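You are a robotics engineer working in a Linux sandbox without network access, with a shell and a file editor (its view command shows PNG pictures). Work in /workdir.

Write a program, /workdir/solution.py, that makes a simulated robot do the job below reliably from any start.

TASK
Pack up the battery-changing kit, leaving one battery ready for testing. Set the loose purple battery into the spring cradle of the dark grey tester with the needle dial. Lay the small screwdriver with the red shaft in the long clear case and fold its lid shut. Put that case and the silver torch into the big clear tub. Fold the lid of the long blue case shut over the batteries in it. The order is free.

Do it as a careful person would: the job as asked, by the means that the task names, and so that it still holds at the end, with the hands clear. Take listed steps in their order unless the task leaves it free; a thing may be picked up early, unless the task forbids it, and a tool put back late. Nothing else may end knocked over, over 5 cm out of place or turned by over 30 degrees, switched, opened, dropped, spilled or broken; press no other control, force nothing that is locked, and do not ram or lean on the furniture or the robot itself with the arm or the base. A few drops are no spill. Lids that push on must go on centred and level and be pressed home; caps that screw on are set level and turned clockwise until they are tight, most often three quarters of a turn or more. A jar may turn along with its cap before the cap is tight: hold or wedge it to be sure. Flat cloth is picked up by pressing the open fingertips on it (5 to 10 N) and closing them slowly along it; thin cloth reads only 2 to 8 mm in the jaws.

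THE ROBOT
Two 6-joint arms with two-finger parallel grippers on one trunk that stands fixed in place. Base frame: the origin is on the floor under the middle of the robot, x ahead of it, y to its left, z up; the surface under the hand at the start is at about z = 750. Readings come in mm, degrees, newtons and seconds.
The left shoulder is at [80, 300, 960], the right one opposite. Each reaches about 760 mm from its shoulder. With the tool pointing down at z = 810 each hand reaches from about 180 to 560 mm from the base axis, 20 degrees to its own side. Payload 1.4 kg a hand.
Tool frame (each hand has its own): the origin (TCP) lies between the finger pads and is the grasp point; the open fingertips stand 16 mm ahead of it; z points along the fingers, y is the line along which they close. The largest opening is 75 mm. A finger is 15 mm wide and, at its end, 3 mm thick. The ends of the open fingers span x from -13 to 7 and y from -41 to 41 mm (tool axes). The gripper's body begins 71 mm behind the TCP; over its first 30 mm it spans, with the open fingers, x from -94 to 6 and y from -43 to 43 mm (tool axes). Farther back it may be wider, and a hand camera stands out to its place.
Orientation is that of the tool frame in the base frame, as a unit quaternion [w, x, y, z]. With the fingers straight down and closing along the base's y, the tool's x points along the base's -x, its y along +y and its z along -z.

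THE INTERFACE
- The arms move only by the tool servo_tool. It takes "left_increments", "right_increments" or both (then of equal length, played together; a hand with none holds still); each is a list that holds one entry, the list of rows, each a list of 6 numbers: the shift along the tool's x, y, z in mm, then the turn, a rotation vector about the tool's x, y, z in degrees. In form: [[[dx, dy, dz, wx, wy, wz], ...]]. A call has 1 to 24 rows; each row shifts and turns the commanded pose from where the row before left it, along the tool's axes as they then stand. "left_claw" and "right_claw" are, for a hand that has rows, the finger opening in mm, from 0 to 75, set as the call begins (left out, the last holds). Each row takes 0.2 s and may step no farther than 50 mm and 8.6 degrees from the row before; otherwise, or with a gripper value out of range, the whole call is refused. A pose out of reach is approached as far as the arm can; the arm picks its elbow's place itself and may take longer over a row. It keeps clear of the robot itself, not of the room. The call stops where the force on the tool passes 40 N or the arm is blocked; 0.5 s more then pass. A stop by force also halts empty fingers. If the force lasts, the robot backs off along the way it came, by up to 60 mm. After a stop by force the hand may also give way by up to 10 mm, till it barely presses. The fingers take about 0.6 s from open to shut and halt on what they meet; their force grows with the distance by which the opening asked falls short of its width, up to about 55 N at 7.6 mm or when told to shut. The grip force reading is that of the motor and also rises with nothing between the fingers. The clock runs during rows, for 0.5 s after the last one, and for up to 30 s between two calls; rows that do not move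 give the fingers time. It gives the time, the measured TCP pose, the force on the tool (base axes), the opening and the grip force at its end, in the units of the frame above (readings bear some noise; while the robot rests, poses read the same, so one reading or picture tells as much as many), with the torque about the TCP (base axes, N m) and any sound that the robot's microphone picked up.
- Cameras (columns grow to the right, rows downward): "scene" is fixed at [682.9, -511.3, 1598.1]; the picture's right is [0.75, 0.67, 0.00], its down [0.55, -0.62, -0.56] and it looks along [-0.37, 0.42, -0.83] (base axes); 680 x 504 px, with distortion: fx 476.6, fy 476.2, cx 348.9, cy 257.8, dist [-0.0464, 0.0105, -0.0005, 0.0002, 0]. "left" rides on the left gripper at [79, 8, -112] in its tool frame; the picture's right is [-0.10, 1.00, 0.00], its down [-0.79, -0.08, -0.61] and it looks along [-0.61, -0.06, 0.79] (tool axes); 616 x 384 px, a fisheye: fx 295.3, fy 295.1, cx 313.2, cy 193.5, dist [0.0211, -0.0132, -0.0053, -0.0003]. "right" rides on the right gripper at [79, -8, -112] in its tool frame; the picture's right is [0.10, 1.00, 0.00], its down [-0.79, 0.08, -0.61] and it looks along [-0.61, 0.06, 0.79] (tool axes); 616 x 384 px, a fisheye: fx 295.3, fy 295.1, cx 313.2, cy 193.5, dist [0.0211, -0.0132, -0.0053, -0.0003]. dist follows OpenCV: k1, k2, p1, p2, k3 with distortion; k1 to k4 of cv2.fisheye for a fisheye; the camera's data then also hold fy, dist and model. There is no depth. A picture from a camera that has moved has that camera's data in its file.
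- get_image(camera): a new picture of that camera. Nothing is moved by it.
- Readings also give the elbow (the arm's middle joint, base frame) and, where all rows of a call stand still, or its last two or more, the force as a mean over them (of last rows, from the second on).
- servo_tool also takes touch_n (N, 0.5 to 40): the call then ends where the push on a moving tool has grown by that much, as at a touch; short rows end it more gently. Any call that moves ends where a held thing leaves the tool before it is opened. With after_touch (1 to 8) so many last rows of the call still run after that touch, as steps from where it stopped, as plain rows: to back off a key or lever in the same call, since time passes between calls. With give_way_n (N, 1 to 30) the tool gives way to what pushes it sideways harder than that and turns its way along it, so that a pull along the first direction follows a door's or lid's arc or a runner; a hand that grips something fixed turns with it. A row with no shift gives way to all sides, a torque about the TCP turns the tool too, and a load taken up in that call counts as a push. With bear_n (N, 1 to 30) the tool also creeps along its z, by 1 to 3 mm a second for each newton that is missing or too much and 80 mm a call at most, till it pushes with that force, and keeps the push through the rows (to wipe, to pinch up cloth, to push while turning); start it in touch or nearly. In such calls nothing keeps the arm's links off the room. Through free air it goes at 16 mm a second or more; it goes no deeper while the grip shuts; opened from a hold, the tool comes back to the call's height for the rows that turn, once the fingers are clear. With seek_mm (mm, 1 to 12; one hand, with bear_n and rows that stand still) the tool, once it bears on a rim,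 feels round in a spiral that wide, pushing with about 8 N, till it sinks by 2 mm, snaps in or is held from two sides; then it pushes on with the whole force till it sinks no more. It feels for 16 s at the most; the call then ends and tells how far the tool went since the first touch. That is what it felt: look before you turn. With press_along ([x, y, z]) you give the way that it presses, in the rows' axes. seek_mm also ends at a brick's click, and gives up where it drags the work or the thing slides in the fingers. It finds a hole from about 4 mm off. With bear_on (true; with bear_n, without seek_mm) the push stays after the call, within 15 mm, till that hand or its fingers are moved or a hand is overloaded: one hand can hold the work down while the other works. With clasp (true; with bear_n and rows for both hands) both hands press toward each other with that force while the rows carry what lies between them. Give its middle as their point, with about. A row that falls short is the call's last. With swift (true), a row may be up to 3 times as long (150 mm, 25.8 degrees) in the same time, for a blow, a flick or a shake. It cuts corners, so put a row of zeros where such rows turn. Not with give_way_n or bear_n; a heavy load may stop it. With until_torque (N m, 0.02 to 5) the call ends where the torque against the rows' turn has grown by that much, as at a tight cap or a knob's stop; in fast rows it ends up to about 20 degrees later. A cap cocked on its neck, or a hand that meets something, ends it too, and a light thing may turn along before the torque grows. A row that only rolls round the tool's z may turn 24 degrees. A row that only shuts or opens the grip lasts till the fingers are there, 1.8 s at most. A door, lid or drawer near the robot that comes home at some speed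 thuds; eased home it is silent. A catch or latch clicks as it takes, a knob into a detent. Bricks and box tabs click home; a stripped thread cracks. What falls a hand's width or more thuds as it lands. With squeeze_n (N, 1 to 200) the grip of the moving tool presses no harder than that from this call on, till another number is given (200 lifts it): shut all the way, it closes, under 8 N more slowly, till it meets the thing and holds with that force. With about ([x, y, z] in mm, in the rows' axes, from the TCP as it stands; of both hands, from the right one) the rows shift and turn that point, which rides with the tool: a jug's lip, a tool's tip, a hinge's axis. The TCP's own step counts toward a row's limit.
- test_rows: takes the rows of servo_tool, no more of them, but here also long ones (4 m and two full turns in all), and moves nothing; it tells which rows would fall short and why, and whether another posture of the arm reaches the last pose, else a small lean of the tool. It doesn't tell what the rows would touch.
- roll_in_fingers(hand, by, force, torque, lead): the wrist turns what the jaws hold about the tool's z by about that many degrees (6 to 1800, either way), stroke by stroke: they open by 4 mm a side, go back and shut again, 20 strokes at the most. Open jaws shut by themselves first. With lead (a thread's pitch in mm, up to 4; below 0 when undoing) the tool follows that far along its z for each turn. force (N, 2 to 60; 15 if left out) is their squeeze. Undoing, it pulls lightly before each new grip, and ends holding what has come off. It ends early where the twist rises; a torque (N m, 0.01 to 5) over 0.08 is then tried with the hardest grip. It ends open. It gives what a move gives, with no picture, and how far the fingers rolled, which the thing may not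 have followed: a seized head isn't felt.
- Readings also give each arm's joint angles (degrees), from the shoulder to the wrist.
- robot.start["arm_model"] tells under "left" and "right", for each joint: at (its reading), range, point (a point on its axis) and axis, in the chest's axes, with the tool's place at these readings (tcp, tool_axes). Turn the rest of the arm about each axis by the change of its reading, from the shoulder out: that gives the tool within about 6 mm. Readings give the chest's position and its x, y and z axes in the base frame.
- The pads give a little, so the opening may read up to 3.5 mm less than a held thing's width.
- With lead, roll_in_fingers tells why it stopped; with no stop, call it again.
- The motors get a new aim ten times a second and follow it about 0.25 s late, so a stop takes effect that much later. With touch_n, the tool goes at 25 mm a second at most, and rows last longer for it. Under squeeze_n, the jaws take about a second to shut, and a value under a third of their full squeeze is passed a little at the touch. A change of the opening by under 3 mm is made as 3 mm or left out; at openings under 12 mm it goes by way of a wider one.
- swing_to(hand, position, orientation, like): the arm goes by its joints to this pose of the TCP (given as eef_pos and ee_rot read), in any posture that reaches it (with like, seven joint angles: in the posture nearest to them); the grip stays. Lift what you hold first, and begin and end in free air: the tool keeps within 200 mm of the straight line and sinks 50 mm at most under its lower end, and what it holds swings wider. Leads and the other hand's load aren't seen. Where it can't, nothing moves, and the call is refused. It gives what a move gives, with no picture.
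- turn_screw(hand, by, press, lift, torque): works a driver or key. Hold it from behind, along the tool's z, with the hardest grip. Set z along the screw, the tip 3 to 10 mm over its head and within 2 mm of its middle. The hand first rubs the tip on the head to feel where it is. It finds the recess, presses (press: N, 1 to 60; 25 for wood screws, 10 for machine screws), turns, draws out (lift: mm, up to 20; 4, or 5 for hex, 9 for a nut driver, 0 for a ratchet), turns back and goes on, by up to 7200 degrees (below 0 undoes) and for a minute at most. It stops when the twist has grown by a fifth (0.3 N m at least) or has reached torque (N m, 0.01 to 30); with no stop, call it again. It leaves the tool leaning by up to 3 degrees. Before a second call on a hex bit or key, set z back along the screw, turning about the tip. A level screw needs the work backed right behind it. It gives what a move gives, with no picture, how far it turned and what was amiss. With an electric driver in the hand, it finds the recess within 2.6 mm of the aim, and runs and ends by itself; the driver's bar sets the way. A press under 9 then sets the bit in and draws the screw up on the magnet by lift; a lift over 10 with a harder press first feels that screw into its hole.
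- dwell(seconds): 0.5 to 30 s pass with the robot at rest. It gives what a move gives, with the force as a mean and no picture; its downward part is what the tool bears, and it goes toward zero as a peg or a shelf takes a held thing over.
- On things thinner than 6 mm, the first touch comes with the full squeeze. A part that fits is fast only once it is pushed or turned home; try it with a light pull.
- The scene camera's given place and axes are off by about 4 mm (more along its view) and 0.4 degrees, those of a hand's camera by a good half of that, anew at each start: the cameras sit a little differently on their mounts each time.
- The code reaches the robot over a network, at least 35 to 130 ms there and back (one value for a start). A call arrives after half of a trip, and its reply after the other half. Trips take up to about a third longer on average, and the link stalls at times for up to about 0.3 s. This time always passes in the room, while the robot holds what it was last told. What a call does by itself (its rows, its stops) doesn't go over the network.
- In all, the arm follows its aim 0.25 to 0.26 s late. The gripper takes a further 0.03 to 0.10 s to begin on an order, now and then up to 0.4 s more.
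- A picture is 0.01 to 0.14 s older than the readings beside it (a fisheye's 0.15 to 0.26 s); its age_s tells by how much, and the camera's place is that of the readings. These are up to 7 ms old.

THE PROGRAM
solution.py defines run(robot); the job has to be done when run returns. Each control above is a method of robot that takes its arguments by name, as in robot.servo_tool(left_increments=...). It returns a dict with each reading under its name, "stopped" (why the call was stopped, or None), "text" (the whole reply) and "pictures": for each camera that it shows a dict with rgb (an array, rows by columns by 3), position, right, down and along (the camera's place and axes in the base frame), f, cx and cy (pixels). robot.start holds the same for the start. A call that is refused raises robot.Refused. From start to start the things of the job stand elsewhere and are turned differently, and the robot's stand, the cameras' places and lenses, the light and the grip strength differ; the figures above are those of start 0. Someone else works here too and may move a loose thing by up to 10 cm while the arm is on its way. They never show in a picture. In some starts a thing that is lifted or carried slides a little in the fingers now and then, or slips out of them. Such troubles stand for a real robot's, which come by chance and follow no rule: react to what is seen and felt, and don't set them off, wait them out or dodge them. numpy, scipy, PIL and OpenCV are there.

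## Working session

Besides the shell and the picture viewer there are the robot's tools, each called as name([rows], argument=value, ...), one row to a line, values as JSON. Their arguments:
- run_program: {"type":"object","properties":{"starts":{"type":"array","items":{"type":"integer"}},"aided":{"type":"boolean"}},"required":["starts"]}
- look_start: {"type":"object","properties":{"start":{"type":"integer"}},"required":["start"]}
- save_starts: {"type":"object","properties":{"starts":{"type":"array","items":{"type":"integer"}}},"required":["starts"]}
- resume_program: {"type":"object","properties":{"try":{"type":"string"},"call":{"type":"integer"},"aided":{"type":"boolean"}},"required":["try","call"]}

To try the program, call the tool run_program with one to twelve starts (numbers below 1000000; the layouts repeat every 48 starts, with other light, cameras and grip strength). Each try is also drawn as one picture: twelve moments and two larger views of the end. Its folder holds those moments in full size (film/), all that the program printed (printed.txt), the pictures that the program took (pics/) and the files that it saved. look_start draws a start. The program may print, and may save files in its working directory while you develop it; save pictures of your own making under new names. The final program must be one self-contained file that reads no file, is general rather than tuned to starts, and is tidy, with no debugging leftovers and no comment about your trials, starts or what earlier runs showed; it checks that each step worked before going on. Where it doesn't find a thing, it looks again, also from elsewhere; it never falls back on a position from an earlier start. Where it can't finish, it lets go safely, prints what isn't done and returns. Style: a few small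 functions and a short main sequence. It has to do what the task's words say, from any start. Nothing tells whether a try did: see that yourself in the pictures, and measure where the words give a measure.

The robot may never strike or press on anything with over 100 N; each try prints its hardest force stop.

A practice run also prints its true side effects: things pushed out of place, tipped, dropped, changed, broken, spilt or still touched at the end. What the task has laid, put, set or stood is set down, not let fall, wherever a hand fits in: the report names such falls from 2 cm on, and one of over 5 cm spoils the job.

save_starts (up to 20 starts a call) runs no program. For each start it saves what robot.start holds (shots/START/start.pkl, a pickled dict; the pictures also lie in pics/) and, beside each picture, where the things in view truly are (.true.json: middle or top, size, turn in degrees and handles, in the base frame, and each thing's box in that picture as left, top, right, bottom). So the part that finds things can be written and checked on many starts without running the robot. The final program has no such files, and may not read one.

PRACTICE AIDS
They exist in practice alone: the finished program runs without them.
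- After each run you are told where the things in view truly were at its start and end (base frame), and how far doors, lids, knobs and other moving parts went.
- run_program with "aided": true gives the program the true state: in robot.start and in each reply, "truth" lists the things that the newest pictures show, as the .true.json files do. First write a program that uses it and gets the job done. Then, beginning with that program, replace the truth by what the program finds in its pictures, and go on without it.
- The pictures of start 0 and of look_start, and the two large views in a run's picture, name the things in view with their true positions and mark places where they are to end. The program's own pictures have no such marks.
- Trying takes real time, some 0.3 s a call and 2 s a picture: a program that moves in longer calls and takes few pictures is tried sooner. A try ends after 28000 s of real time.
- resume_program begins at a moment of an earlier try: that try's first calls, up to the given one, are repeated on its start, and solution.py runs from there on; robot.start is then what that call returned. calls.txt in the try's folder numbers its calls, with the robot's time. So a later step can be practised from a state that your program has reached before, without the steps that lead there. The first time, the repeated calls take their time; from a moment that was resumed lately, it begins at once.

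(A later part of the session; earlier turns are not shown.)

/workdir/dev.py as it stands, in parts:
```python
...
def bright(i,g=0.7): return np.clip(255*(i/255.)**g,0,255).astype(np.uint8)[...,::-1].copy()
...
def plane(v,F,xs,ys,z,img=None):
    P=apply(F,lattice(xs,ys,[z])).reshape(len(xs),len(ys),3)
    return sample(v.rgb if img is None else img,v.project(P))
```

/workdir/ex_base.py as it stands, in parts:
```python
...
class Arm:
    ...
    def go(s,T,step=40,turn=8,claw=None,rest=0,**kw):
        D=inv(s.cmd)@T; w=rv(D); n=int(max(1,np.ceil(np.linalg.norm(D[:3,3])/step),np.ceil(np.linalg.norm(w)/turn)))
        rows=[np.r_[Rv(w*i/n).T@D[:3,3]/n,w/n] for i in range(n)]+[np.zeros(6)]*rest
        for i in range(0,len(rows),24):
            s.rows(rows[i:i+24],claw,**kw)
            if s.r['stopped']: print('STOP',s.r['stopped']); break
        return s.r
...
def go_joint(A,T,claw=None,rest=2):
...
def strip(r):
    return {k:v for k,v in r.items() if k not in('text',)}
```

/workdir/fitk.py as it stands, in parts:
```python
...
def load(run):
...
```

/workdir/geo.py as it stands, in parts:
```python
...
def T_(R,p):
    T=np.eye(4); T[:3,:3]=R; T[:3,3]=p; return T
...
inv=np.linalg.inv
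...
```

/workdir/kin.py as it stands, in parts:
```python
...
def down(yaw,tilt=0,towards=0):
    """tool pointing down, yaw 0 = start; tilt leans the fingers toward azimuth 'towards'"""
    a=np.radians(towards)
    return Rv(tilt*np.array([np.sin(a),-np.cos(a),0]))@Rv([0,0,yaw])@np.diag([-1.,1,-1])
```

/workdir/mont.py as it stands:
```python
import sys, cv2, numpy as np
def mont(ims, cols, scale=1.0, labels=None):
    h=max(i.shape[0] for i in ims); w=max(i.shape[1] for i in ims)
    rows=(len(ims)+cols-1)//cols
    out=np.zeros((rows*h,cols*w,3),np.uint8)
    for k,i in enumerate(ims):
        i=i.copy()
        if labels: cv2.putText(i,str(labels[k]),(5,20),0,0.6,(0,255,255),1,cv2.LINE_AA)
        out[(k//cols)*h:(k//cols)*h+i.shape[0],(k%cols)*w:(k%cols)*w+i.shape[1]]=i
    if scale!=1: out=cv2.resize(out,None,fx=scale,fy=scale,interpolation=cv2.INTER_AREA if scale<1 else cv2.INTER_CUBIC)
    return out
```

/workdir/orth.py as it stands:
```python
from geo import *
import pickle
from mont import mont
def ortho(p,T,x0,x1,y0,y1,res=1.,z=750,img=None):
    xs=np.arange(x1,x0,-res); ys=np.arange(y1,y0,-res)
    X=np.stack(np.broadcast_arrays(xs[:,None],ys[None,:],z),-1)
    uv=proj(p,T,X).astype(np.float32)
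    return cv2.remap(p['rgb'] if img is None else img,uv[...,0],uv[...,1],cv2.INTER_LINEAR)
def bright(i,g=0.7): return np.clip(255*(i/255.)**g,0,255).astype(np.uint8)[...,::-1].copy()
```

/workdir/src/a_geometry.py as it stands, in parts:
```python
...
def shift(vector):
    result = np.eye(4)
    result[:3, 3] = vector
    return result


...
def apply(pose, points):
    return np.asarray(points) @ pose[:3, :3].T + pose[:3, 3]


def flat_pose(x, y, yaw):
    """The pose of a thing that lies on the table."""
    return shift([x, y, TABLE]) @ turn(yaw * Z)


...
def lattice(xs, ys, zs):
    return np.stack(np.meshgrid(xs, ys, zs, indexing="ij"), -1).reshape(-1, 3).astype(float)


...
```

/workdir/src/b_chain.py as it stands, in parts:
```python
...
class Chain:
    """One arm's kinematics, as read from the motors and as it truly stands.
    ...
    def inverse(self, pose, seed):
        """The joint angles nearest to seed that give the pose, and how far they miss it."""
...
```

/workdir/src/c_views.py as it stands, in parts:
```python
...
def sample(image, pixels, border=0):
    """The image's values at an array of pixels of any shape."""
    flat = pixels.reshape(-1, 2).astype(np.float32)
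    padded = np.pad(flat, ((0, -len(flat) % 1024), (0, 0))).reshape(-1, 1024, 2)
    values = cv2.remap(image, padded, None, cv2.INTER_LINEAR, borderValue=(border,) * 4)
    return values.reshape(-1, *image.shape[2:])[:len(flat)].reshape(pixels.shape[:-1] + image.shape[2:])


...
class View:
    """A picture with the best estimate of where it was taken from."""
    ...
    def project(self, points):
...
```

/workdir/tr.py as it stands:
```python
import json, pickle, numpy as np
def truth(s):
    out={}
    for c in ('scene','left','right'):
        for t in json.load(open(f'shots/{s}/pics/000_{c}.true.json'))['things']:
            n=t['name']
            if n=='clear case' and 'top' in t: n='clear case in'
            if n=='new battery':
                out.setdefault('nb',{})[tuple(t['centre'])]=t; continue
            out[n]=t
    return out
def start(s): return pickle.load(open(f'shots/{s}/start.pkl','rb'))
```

View /workdir/v/m.png

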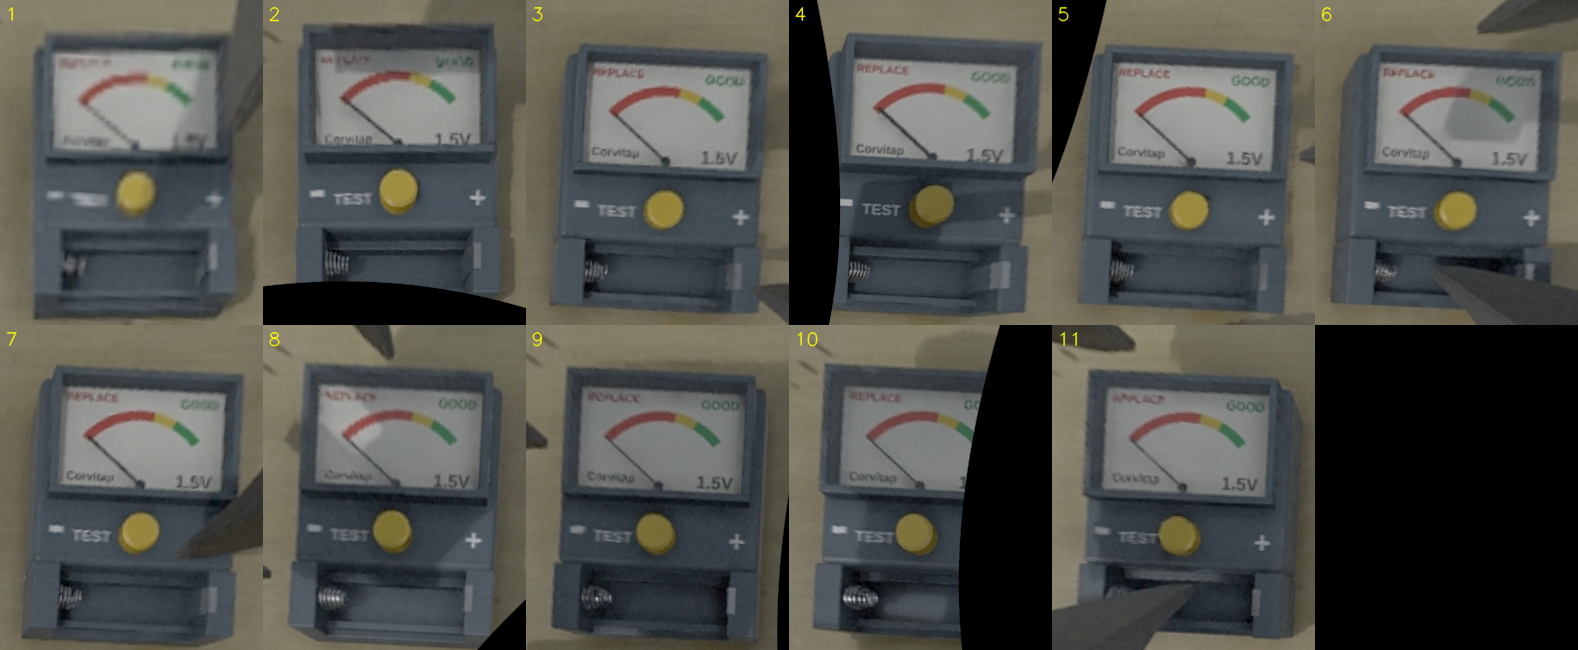

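```bash
cd /workdir; cat >> dev.py <<'E'
def loadposes(f):
    V=[]
    for l,p in pickle.load(open(f,'rb')): V.append(View(l)); V[-1].pose=p
    return V
def gridded(img,xs,ys,every=5,k=1,lab=10):
    img=np.ascontiguousarray(img); o=img.copy()
    for i,x in enumerate(xs):
        if abs(x/every-round(x/every))<1e-4:
            cv2.line(o,(0,i*k),(o.shape[1],i*k),(0,255,0),1)
            if round(x)%lab==0: cv2.putText(img,'%d'%round(x),(0,i*k+4),0,0.4,(0,255,255),1); cv2.putText(o,'%d'%round(x),(0,i*k+4),0,0.4,(0,255,255),1)
    for j,y in enumerate(ys):
        if abs(y/every-round(y/every))<1e-4:
            cv2.line(o,(j*k,0),(j*k,o.shape[0]),(0,255,0),1)
            if round(y)%lab==0: cv2.putText(img,'%d'%round(y),(j*k-8,10),0,0.4,(0,255,255),1); cv2.putText(o,'%d'%round(y),(j*k-8,10),0,0.4,(0,255,255),1)
    return cv2.addWeighted(img,0.85,o,0.15,0)
def tomo(V,F,axis,along,us,zs,ch=lambda v:np.log(v.rgb.mean(2)+5)):
    acc=0;cnt=0
    for v in V:
        P=lattice(us,along,zs).reshape(len(us),len(along),len(zs),3) if axis=='y' else lattice(along,us,zs).reshape(len(along),len(us),len(zs),3).transpose(1,0,2,3)
        g=sample(ch(v),v.project(apply(F,P)),np.nan); g=np.nanmedian(g,1).astype(np.float32)
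        gz,gu=np.gradient(g.T); e=np.hypot(gu,gz)/abs(us[1]-us[0]); ok=np.isfinite(e); acc=acc+np.sqrt(np.nan_to_num(e)); cnt=cnt+ok
    a=acc/np.maximum(cnt,1); return cv2.cvtColor(np.clip((a-np.percentile(a,5))/(a.max()-np.percentile(a,5))*255,0,255).astype(np.uint8),cv2.COLOR_GRAY2BGR)
E
cat > t4.py <<'E'
exec(open('dev.py').read())
import warnings; warnings.simplefilter('ignore')
V=loadposes('p006.pkl'); V=[V[i] for i in (3,4,5,7,8,9,10,13,20)]
F=flat_pose(568.4,73.2,-3.0)@shift([-24,-3,0])
def refine(F,zs,xs,ys):
    for z in zs:
        I=np.array([plane(v,F,xs,ys,z).mean(2) for v in V[:6]]); I=(I-I.mean((1,2),keepdims=True))/I.std((1,2),keepdims=True); print(z,round(I.var(0).mean(),3),end='; ')
    print()
refine(F,np.arange(18,28,1.),np.arange(42,75,.4),np.arange(-20,25,.4))
refine(F,np.arange(18,28,1.),np.arange(18,29,.4),np.arange(11,42,.4))
zs=np.arange(32,4,-.125); xs=np.arange(-20,35,.125); ys=np.arange(48,-42,-.125)
a=gridded(tomo(V,F,'y',np.arange(-15,10,1.),xs,zs),zs,xs,lab=5)
b=gridded(tomo(V,F,'x',np.arange(-3,3.1,.5),ys,zs),zs,ys,lab=5)
c=gridded(tomo(V,F,'x',np.arange(-12,-8,.5),ys,zs),zs,ys,lab=5)
xs=np.arange(20,-20,-.125)
ims=[a,b,c]+[gridded(bright(plane(V[i],F,xs,ys,z),0.5),xs,ys,lab=5) for i,z in ((2,17),(1,17),(6,17))]
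cv2.imwrite('v/m.png',mont(ims,2))
E
python3 t4.py
```

```text
18.0 0.273; 19.0 0.253; 20.0 0.224; 21.0 0.185; 22.0 0.14; 23.0 0.121; 24.0 0.154; 25.0 0.241; 26.0 0.35; 27.0 0.449; 
18.0 0.473; 19.0 0.405; 20.0 0.31; 21.0 0.202; 22.0 0.135; 23.0 0.176; 24.0 0.29; 25.0 0.403; 26.0 0.499; 27.0 0.569; 
```

View /workdir/v/m.png

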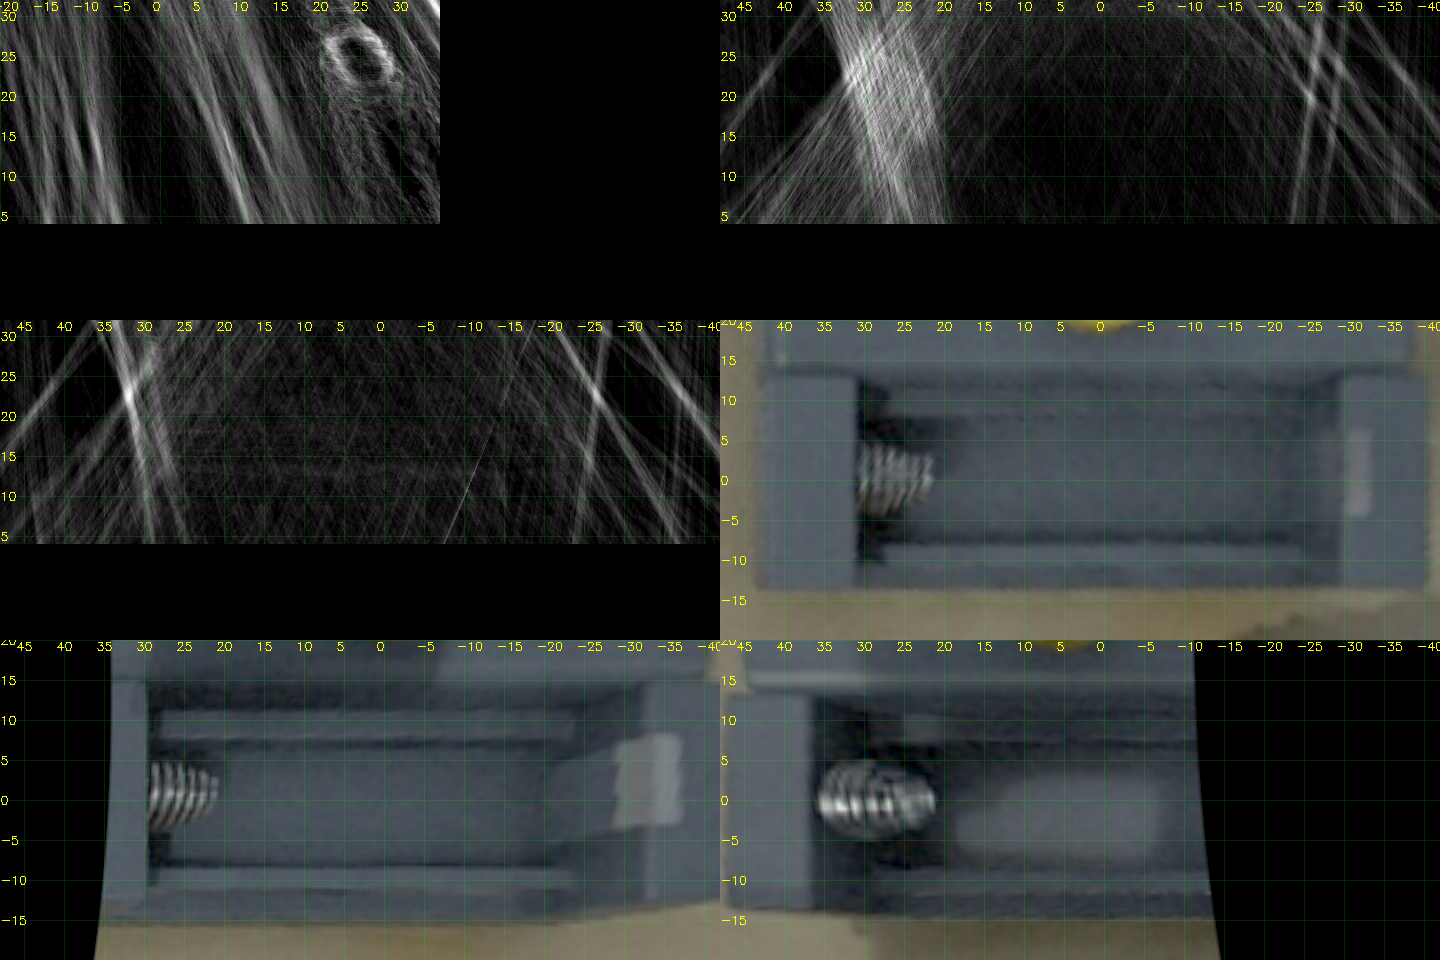

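```bash
cd /workdir; cat > t5.py <<'E'
exec(open('dev.py').read())
import warnings; warnings.simplefilter('ignore')
A=loadposes('p006.pkl'); 
F=flat_pose(568.4,73.2,-3.0)@shift([-24,-3,0]); F0=flat_pose(572.4,72.8,-0.3)@shift([-24,-3,0])
ims=[]
ys=np.arange(-15,-42,-.0625); zs=np.arange(32,8,-.0625)
for i in (2,3,4,5,7,8,9,11):
    v=A[i]; G=F0 if i<3 else F
    cam=apply(inv(G),v.pose[:3,3]); print(i,cam)
    P=lattice([0],ys,zs).reshape(len(ys),len(zs),3).transpose(1,0,2)
    if i==2: P=P+[-5.5,0,0]
    ims.append(gridded(bright(np.clip(sample(v.rgb,v.project(apply(G,P)))*1.5,0,255),0.6),zs,ys,every=1 if 0 else 5,lab=5))
cv2.imwrite('v/m.png',mont(ims,4,0.9))
E
python3 t5.py
```

```text
2 [-65.01  10.1  133.2 ]
3 [-22.62  61.13 174.18]
4 [-29.17  72.66 113.74]
5 [-13.91  54.7  169.77]
7 [-49.94  68.05 168.64]
8 [-51.34 -38.2  153.76]
9 [-29.91 -47.03 159.63]
11 [ -7.06 -76.25 154.76]
```

View /workdir/v/m.png

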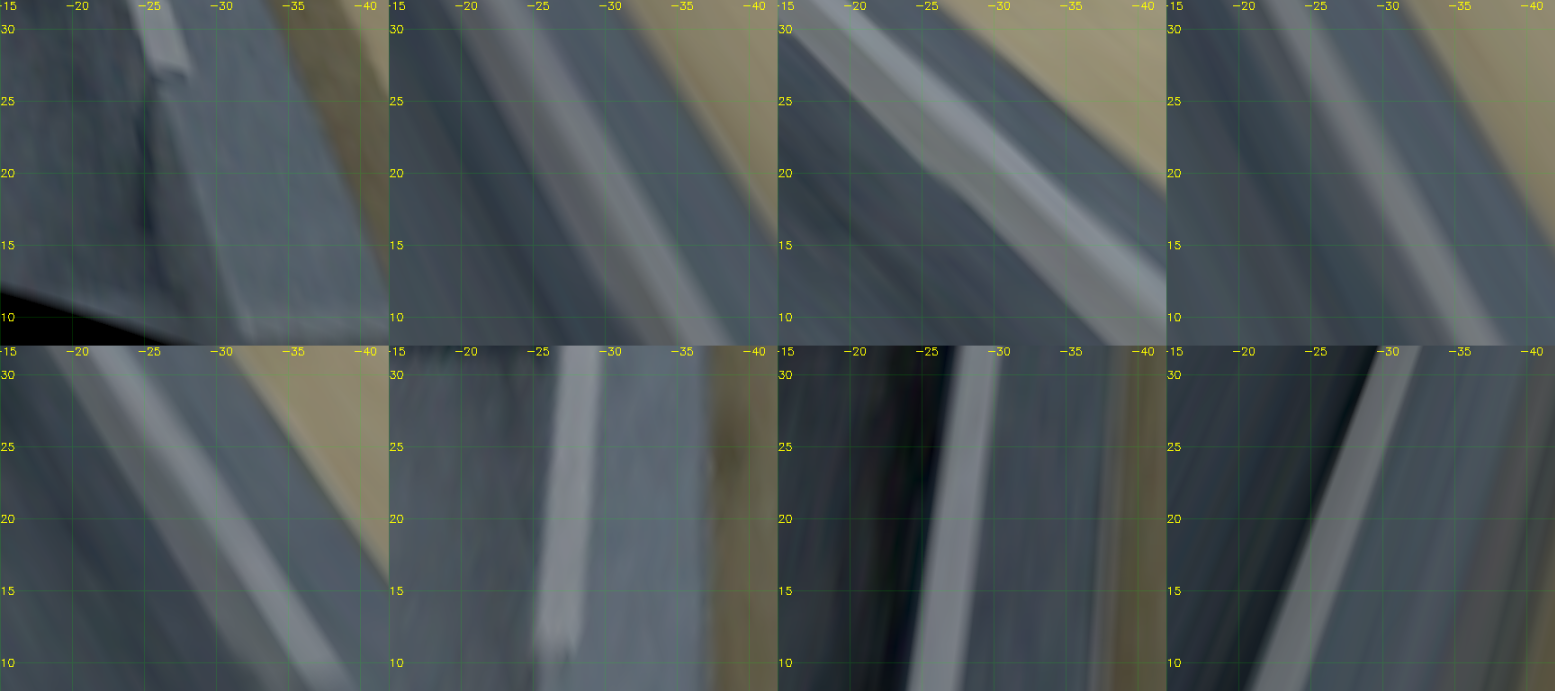

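```bash
cd /workdir
cat > ex4.py <<'E'
def run(robot):
    L=Arm(robot,'left'); R=Arm(robot,'right'); log=[]
    def rec(tag): log.append((tag,L.cmd.copy(),L.T,L.q,L.r['left_contact_force']))
    rng=np.random.default_rng(1)
    T=T_(down(-80,25,0),[620,300,900]); go_joint(L,T); rec('go')
    for d in [[0,0,-1]]*8+[[0,0,1]]*14+[[0,1,0]]*6+[[0,-1,0]]*8+[[1,0,0]]*6+[[-1,0,0]]*6+[[0,0,0]]*2+[[0,0,.01]]*4:
        L.go(T_(np.eye(3),d)@L.cmd); rec(str(d))
    for k in range(3):
        T=T_(down(-80,25,0),np.array([620,300,900])+rng.normal(size=3)*15); L.go(T,step=8); rec('target')
        for i in range(6):
            e=T[:3,3]-L.T[:3,3]; L.go(T_(np.eye(3),e*0.8)@L.cmd,step=np.linalg.norm(e)/3+1e-3); log.append(('fix',T,L.T,L.q,L.r['left_contact_force']))
    pickle.dump(log,open('log.pkl','wb'))
    glog=[]
    go_joint(L,T_(down(0),[400,330,930]))
    R.go(T_(np.eye(3),[0,0,50])@R.cmd)
    go_joint(R,T_(down(90,30,90),[330,-60,1010]))
    for yaw,claw in ((0,75),(80,75),(-90,75),(-90,0),(0,0)):
        go_joint(L,T_(down(yaw),[330,230,880]),claw=claw,rest=5)
        r=robot.get_image(camera='right'); r2=robot.get_image(camera='left') if claw==0 and yaw==0 else None; glog.append((strip(L.r),r['pictures']['right'],r2))
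    pickle.dump(glog,open('glog.pkl','wb'))
E
cat geo.py kin.py ex_base.py ex4.py > solution.py
```

```text
(no output)
```

run_program(starts=[20])

```text
start 20: the program ran to its end; ended at 101 s after 91 calls; force stops 0; side effects: none; picture: runs/007_start20/film.png
truly, at the start (base frame, mm): doubtful battery middle [698.0, 322.0, 757.0], turned 108.0 degrees; tester cradle top [654.0, 181.0, 760.0], turned -90.0 degrees; small screwdriver middle [323.0, 254.0, 757.0], turned -86.0 degrees; clear case top [496.0, 245.0, 754.0], turned 32.0 degrees; clear case lid middle [473.0, 281.0, 804.0], turned to 95.0 degrees (shut 0.0, open 95.0); clear case middle [496.0, 245.0, 759.0], turned 32.0 degrees; clear plastic tub middle [622.0, -41.0, 808.0], turned -176.0 degrees; torch middle [331.0, -112.0, 772.0], turned 93.0 degrees; blue case lid middle [533.0, -306.0, 808.0], turned to 90.0 degrees (shut 0.0, open 95.0); new battery middle [470.0, -240.0, 761.0], turned -88.0 degrees; blue case middle [490.0, -306.0, 760.0], turned -90.0 degrees; new battery middle [486.0, -242.0, 761.0], turned -91.0 degrees; new battery middle [503.0, -248.0, 761.0], turned 94.0 degrees; test button middle [678.0, 184.0, 773.0], slid to -0.0 (shut 0.0, open 3.0); battery tester middle [690.0, 184.0, 764.0], turned -90.0 degrees; notebook middle [680.0, -530.0, 756.0], turned -6.0 degrees
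truly, at the end (base frame, mm): doubtful battery middle [698.0, 322.0, 757.0], turned 108.0 degrees; tester cradle top [654.0, 181.0, 760.0], turned -90.0 degrees; small screwdriver middle [323.0, 254.0, 757.0], turned -86.0 degrees; clear case top [496.0, 245.0, 754.0], turned 32.0 degrees; clear case lid middle [473.0, 281.0, 804.0], turned to 95.0 degrees (shut 0.0, open 95.0); clear case middle [496.0, 245.0, 759.0], turned 32.0 degrees; clear plastic tub middle [622.0, -41.0, 808.0], turned -176.0 degrees; torch middle [331.0, -112.0, 772.0], turned 93.0 degrees; blue case lid middle [533.0, -306.0, 808.0], turned to 90.0 degrees (shut 0.0, open 95.0); new battery middle [470.0, -240.0, 761.0], turned -88.0 degrees; new battery middle [486.0, -242.0, 761.0], turned -91.0 degrees; new battery middle [503.0, -248.0, 761.0], turned 94.0 degrees; test button middle [678.0, 184.0, 773.0], slid to -0.0 (shut 0.0, open 3.0); blue case middle [490.0, -306.0, 760.0], turned -90.0 degrees; battery tester middle [690.0, 184.0, 764.0], turned -90.0 degrees
truly, parts that move: clear case lid turns from 0 (shut) to 95 (open) degrees: 95 at the start, 95 to 95 on the way, 95 at the end; blue case lid turns from 0 (shut) to 95 (open) degrees: 90 at the start, 90 to 90 on the way, 90 at the end; test button slides from 0 (shut) to 3 (open) mm: -0 at the start, -0 to -0 on the way, -0 at the end
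```

```bash
cd /workdir; python3 -c "
from orth import *
import glob
d=sorted(glob.glob('runs/*'))[-1]
log=pickle.load(open(d+'/log.pkl','rb'))
np.set_printoptions(precision=1)
c0=log[0][1][:3,3]
for t,c,T,q,f in log: print(t[:10],c[:3,3]-c0,T[:3,3]-c0 if t not in('fix','target') else T[:3,3]-c[:3,3],q[:5],f[0])
g=pickle.load(open(d+'/glog.pkl','rb'))
ims=[bright(p['rgb'],0.55) for r,p,_ in g]+[bright(g[-1][2]['pictures']['left']['rgb'],0.55)]
cv2.imwrite('v/m.png',mont(ims,3))
"
```

```text
go [0. 0. 0.] [-3.4  0.6  3.6] [ 4.9 47.1 60.  48.2 91.9] -10.9
[0, 0, -1] [ 0.  0. -1.] [-2.6  0.6  2.6] [ 4.9 47.2 60.1 48.  91.9] -4.9
[0, 0, -1] [ 0.  0. -2.] [-2.2  0.5  2.4] [ 4.9 47.2 60.1 47.8 91.9] -4.1
[0, 0, -1] [ 0.  0. -3.] [-0.8  0.3  3.1] [ 4.9 47.2 60.2 47.3 91.9] -0.7
[0, 0, -1] [ 0.  0. -4.] [-0.6  0.6  2.6] [ 4.8 47.2 60.1 47.3 91.9] 0.0
[0, 0, -1] [ 0.  0. -5.] [-0.1  0.5  2.2] [ 4.9 47.3 60.2 47.2 91.9] -1.4
[0, 0, -1] [ 0.  0. -6.] [0.2 0.1 1.4] [ 4.9 47.2 60.5 46.8 91.9] 0.6
[0, 0, -1] [ 0.  0. -7.] [0.4 0.4 0.9] [ 4.9 47.3 60.5 46.7 91.9] 0.3
[0, 0, -1] [ 0.  0. -8.] [0.6 0.4 0.5] [ 4.9 47.4 60.5 46.6 91.9] -0.6
[0, 0, 1] [ 0.  0. -7.] [0.5 0.4 0.5] [ 4.9 47.4 60.5 46.6 91.9] 0.0
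[0, 0, 1] [ 0.  0. -6.] [0.6 0.4 0.5] [ 4.9 47.4 60.4 46.7 91.9] -2.4
[0, 0, 1] [ 0.  0. -5.] [0.5 0.5 0.5] [ 4.9 47.4 60.5 46.6 91.9] -0.3
[0, 0, 1] [ 0.  0. -4.] [ 0.6 -0.1  0.4] [ 4.9 47.4 60.4 46.7 91.9] -4.1
[0, 0, 1] [ 0.  0. -3.] [0.5 0.1 0.5] [ 4.9 47.4 60.4 46.7 91.9] -0.9
[0, 0, 1] [ 0.  0. -2.] [0.3 0.2 0.4] [ 4.9 47.4 60.4 46.8 91.9] -2.2
[0, 0, 1] [ 0.  0. -1.] [-0.1 -0.2  0.5] [ 4.9 47.4 60.2 47.1 91.9] 0.7
[0, 0, 1] [0. 0. 0.] [-0.3  0.1  0.6] [ 4.9 47.4 60.2 47.2 91.9] -5.0
[0, 0, 1] [0. 0. 1.] [-0.6 -0.3  1.3] [ 4.9 47.5 59.9 47.5 91.9] -6.6
[0, 0, 1] [0. 0. 2.] [-0.8 -0.2  1.6] [ 4.9 47.5 59.9 47.6 91.9] -0.7
[0, 0, 1] [0. 0. 3.] [-0.8 -0.2  1.4] [ 4.9 47.5 59.9 47.6 91.9] -3.8
[0, 0, 1] [0. 0. 4.] [-0.5  0.   3.3] [ 4.9 47.5 59.4 48.  91.9] 1.5
[0, 0, 1] [0. 0. 5.] [-0.8 -0.1  3.3] [ 4.9 47.5 59.3 48.2 91.9] -4.6
[0, 0, 1] [0. 0. 6.] [-0.5 -0.2  4.9] [ 5.  47.6 58.9 48.6 91.9] -5.8
[0, 1, 0] [0. 1. 6.] [-0.5  0.2  5.1] [ 4.9 47.5 58.9 48.5 91.9] -2.0
[0, 1, 0] [0. 2. 6.] [-0.3  1.6  5.1] [ 4.8 47.5 58.9 48.5 91.9] -1.4
[0, 1, 0] [0. 3. 6.] [-0.1  1.6  5.1] [ 4.8 47.6 58.9 48.5 91.9] -2.9
[0, 1, 0] [0. 4. 6.] [0.  2.  5.2] [ 4.7 47.6 58.9 48.6 91.9] -2.6
[0, 1, 0] [0. 5. 6.] [-0.2  2.4  5.2] [ 4.7 47.6 58.8 48.6 91.9] -2.3
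[0, 1, 0] [0. 6. 6.] [-0.1  3.   5.2] [ 4.6 47.6 58.9 48.5 91.9] 0.0
[0, -1, 0] [0. 5. 6.] [0.  2.8 5.1] [ 4.6 47.6 58.8 48.6 91.9] -3.6
[0, -1, 0] [0. 4. 6.] [-0.1  2.5  5.2] [ 4.7 47.6 58.8 48.6 91.9] -2.8
[0, -1, 0] [0. 3. 6.] [0.  1.9 5.4] [ 4.7 47.6 58.9 48.6 91.9] -2.1
[0, -1, 0] [0. 2. 6.] [0.  1.4 5.4] [ 4.8 47.6 58.9 48.6 91.9] -2.6
[0, -1, 0] [0. 1. 6.] [0.  0.4 5.4] [ 4.9 47.6 58.9 48.6 91.9] -2.8
[0, -1, 0] [0. 0. 6.] [0.  0.3 5.5] [ 4.9 47.6 58.9 48.5 91.9] -2.3
[0, -1, 0] [ 0. -1.  6.] [-0.1 -0.6  5.6] [ 5.  47.6 58.7 48.7 92. ] -5.0
[0, -1, 0] [ 0. -2.  6.] [-0.6 -1.8  5.7] [ 5.1 47.5 58.9 48.6 92. ] 0.0
[1, 0, 0] [ 1. -2.  6.] [-0.4 -1.9  5.7] [ 5.2 47.6 58.7 48.7 92. ] -3.6
[1, 0, 0] [ 2. -2.  6.] [ 1.5 -2.   8.6] [ 5.2 47.7 58.  49.  92. ] -5.4
[1, 0, 0] [ 3. -2.  6.] [ 2.2 -2.5  9.9] [ 5.2 47.9 57.4 49.3 92. ] -5.2
[1, 0, 0] [ 4. -2.  6.] [ 3.5 -2.3 10.1] [ 5.2 48.2 56.9 49.5 92. ] -7.1
[1, 0, 0] [ 5. -2.  6.] [ 4.7 -2.4 10.2] [ 5.2 48.5 56.3 49.7 92. ] -5.9
[1, 0, 0] [ 6. -2.  6.] [ 6.2 -2.6 10.3] [ 5.2 48.9 55.5 50.1 92. ] -6.5
[-1, 0, 0] [ 5. -2.  6.] [ 6.1 -2.4 10.3] [ 5.1 48.9 55.6 50.  92. ] -3.4
[-1, 0, 0] [ 4. -2.  6.] [ 5.8 -2.6 10.2] [ 5.2 48.8 55.8 49.9 92. ] 0.3
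[-1, 0, 0] [ 3. -2.  6.] [ 3.5 -2.5  7. ] [ 5.2 48.7 56.5 49.8 92. ] 2.8
[-1, 0, 0] [ 2. -2.  6.] [ 3.1 -2.6  6.5] [ 5.2 48.6 56.6 49.7 92. ] 4.0
[-1, 0, 0] [ 1. -2.  6.] [ 1.  -2.4  2.6] [ 5.2 48.5 57.6 49.3 92. ] 3.0
[-1, 0, 0] [ 0. -2.  6.] [-0.6 -2.3  0.2] [ 5.2 48.4 58.3 49.  92. ] 5.2
[0, 0, 0] [ 0. -2.  6.] [-0.6 -2.3  0.2] [ 5.2 48.4 58.3 49.  92. ] 4.8
[0, 0, 0] [ 0. -2.  6.] [-0.6 -2.3  0.2] [ 5.2 48.4 58.3 49.  92. ] 6.3
[0, 0, 0.0 [ 0. -2.  6.] [-0.7 -2.4  0.2] [ 5.2 48.4 58.3 49.  92. ] 4.5
[0, 0, 0.0 [ 0. -2.  6.] [-0.7 -2.4  0.2] [ 5.2 48.4 58.3 49.  92. ] 5.7
[0, 0, 0.0 [ 0. -2.  6.] [-0.7 -2.4  0.2] [ 5.2 48.4 58.3 49.  92. ] 5.8
[0, 0, 0.0 [ 0. -2.  6.] [-0.7 -2.5  0.3] [ 5.2 48.4 58.3 49.  92. ] 4.2
target [ 5.2 12.3  5. ] [-1.8 -2.3 -0.8] [ 3.9 48.7 57.  49.4 91.8] -4.0
fix [ 5.2 12.3  5. ] [ 0.5 -0.6  3.2] [ 3.7 48.9 56.  49.8 91.8] -7.4
fix [ 5.2 12.3  5. ] [ 0.4 -0.2  3.4] [ 3.6 48.8 56.2 49.7 91.8] 5.9
fix [ 5.2 12.3  5. ] [0.3 0.3 0.8] [ 3.6 48.7 56.8 49.1 91.8] -1.1
fix [ 5.2 12.3  5. ] [0.7 0.4 0.8] [ 3.6 48.7 57.1 48.7 91.8] 8.2
fix [ 5.2 12.3  5. ] [-0.3  0.4 -1.2] [ 3.6 48.6 57.5 48.6 91.8] 1.2
fix [ 5.2 12.3  5. ] [-0.3  0.4 -1.3] [ 3.6 48.6 57.5 48.6 91.8] 1.7
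target [-19.5  13.6   6.7] [-0.1 -0.1 -5.8] [ 3.7 42.7 68.2 44.8 91.8] 6.8
fix [-19.5  13.6   6.7] [-0.7  0.  -5.2] [ 3.7 42.6 68.1 45.1 91.8] 2.8
fix [-19.5  13.6   6.7] [-1.8 -0.3 -2.4] [ 3.7 42.6 67.5 46.  91.8] 0.6
fix [-19.5  13.6   6.7] [ 0.1 -0.3  2.5] [ 3.7 42.7 66.3 46.9 91.8] -1.1
fix [-19.5  13.6   6.7] [ 0.  -0.1  2.6] [ 3.7 42.6 66.4 46.8 91.8] 4.2
fix [-19.5  13.6   6.7] [0.5 0.5 2.6] [ 3.6 42.6 66.5 46.6 91.8] 5.1
fix [-19.5  13.6   6.7] [ 0.6 -0.4  1.9] [ 3.7 42.6 66.7 46.3 91.8] 4.8
target [-8.1  8.7  5.5] [-2.3  1.3  3.6] [ 3.9 44.2 64.  46.7 91.8] -6.6
fix [-8.1  8.7  5.5] [-0.7  0.4  0.1] [ 4.  44.9 63.4 46.7 91.8] -6.8
fix [-8.1  8.7  5.5] [ 0.7 -0.7  0.4] [ 4.1 45.2 63.  46.8 91.8] -6.2
fix [-8.1  8.7  5.5] [ 0.7 -0.6  0.4] [ 4.1 45.2 63.  46.8 91.8] -4.3
fix [-8.1  8.7  5.5] [ 0.8 -0.5  0.4] [ 4.1 45.2 63.1 46.7 91.8] -0.4
fix [-8.1  8.7  5.5] [ 1.1 -0.5  0.1] [ 4.1 45.1 63.3 46.4 91.8] 1.6
fix [-8.1  8.7  5.5] [ 0.2 -0.2 -1.6] [ 4.1 45.1 63.6 46.2 91.8] 3.8
```

```bash
cd /workdir; cat > t6.py <<'E'
exec(open('dev.py').read())
log=pickle.load(open('runs/007_start20/log.pkl','rb')); k=Chain(start(20),'left'); q0=None
for n,(t,c,T,q,f) in enumerate(log[:49]):
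    qc=k.inverse(c,q)[0]; qq=k.inverse(T,q)[0]
    if q0 is None: q0=qc
    if n%2==0 or n>36: print(t[:10].ljust(10),(qc-q0)[:4],'lag',(qc-qq)[:4],f)
E
python3 t6.py
```

```text
go         [0. 0. 0. 0.] lag [ 0.11  0.79 -0.43 -0.57] [-10.9, 1.4, -1.8]
[0, 0, -1] [-0.    0.04  0.38 -0.42] lag [ 0.11  0.66 -0.09 -0.6 ] [-4.1, 1.1, 0.1]
[0, 0, -1] [-0.    0.09  0.76 -0.84] lag [ 0.1   0.75  0.06 -0.36] [0.0, -0.3, 1.3]
[0, 0, -1] [-0.    0.13  1.13 -1.26] lag [ 0.1   0.78  0.14 -0.26] [0.6, -0.4, 1.8]
[0, 0, -1] [-0.    0.19  1.49 -1.68] lag [ 0.14  0.7   0.52 -0.57] [-0.6, 0.6, 1.8]
[0, 0, 1]  [-0.    0.13  1.13 -1.26] lag [ 0.14  0.65  0.16 -0.16] [-2.4, 1.1, 0.8]
[0, 0, 1]  [-0.    0.09  0.76 -0.84] lag [0.06 0.44 0.09 0.01] [-4.1, 0.7, -1.2]
[0, 0, 1]  [-0.    0.04  0.39 -0.43] lag [ 0.09  0.49 -0.45  0.51] [-2.2, 0.0, -1.0]
[0, 0, 1]  [-0. -0.  0. -0.] lag [ 0.06  0.35 -0.53  0.46] [-5.0, 0.6, -1.5]
[0, 0, 1]  [ 0.   -0.04 -0.38  0.42] lag [ 0.03  0.3  -0.61  0.43] [-0.7, 1.0, -0.9]
[0, 0, 1]  [ 0.   -0.07 -0.78  0.85] lag [ 0.08  0.32 -0.74  0.63] [1.5, 0.1, 0.3]
[0, 0, 1]  [ 0.   -0.1  -1.19  1.29] lag [ 0.01  0.1  -0.39  0.32] [-5.8, 0.9, -2.1]
[0, 1, 0]  [-0.23 -0.15 -1.09  1.24] lag [-0.01  0.03 -0.23  0.24] [-1.4, 0.9, -1.5]
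[0, 1, 0]  [-0.46 -0.21 -1.    1.19] lag [-0.21  0.01 -0.21  0.3 ] [-2.6, 0.5, -1.6]
[0, 1, 0]  [-0.69 -0.26 -0.91  1.14] lag [-0.33  0.02 -0.22  0.3 ] [0.0, 0.5, -0.4]
[0, -1, 0] [-0.46 -0.21 -1.    1.19] lag [-0.12 -0.01 -0.13  0.17] [-2.8, -0.1, -1.5]
[0, -1, 0] [-0.23 -0.15 -1.09  1.24] lag [-0.01  0.02 -0.16  0.18] [-2.6, 0.2, -1.2]
[0, -1, 0] [ 0.   -0.1  -1.19  1.29] lag [ 0.1   0.05 -0.18  0.16] [-2.3, 0.1, -0.8]
[0, -1, 0] [ 0.23 -0.04 -1.29  1.34] lag [ 0.05  0.34 -0.7   0.47] [0.0, 0.4, -0.2]
[1, 0, 0]  [ 0.22  0.26 -1.83  1.58] lag [ 0.03  0.59 -1.13  0.66] [-3.6, 0.2, -0.1]
[1, 0, 0]  [ 0.21  0.57 -2.39  1.82] lag [ 0.04  0.64 -0.66  0.38] [-5.4, 0.4, -1.0]
[1, 0, 0]  [ 0.2   0.9  -2.96  2.07] lag [-0.02  0.97 -1.02  0.59] [-5.2, 0.7, 1.3]
[1, 0, 0]  [ 0.19  1.22 -3.54  2.32] lag [ 0.    0.89 -0.83  0.48] [-7.1, 0.4, -0.4]
[1, 0, 0]  [ 0.18  1.54 -4.11  2.58] lag [ 0.01  0.94 -0.93  0.62] [-5.9, 0.6, -1.4]
[1, 0, 0]  [ 0.17  1.87 -4.7   2.84] lag [-0.    0.78 -0.63  0.47] [-6.5, 1.8, -0.1]
[-1, 0, 0] [ 0.18  1.53 -4.1   2.58] lag [ 0.03  0.49 -0.1   0.24] [-3.4, 0.6, -0.8]
[-1, 0, 0] [ 0.19  1.22 -3.54  2.33] lag [0.01 0.26 0.28 0.08] [0.3, 0.3, 0.4]
[-1, 0, 0] [ 0.2   0.9  -2.96  2.07] lag [ 0.    0.12 -0.03  0.12] [2.8, 0.7, 0.7]
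[-1, 0, 0] [ 0.21  0.58 -2.4   1.83] lag [-0.02 -0.19  0.43 -0.14] [4.0, -0.3, 1.0]
[-1, 0, 0] [ 0.22  0.27 -1.84  1.58] lag [ 0.02 -0.44  0.17 -0.1 ] [3.0, -0.5, 1.5]
[-1, 0, 0] [ 0.23 -0.04 -1.3   1.34] lag [ 0.01 -0.62  0.03 -0.06] [5.2, -0.7, 0.2]
```

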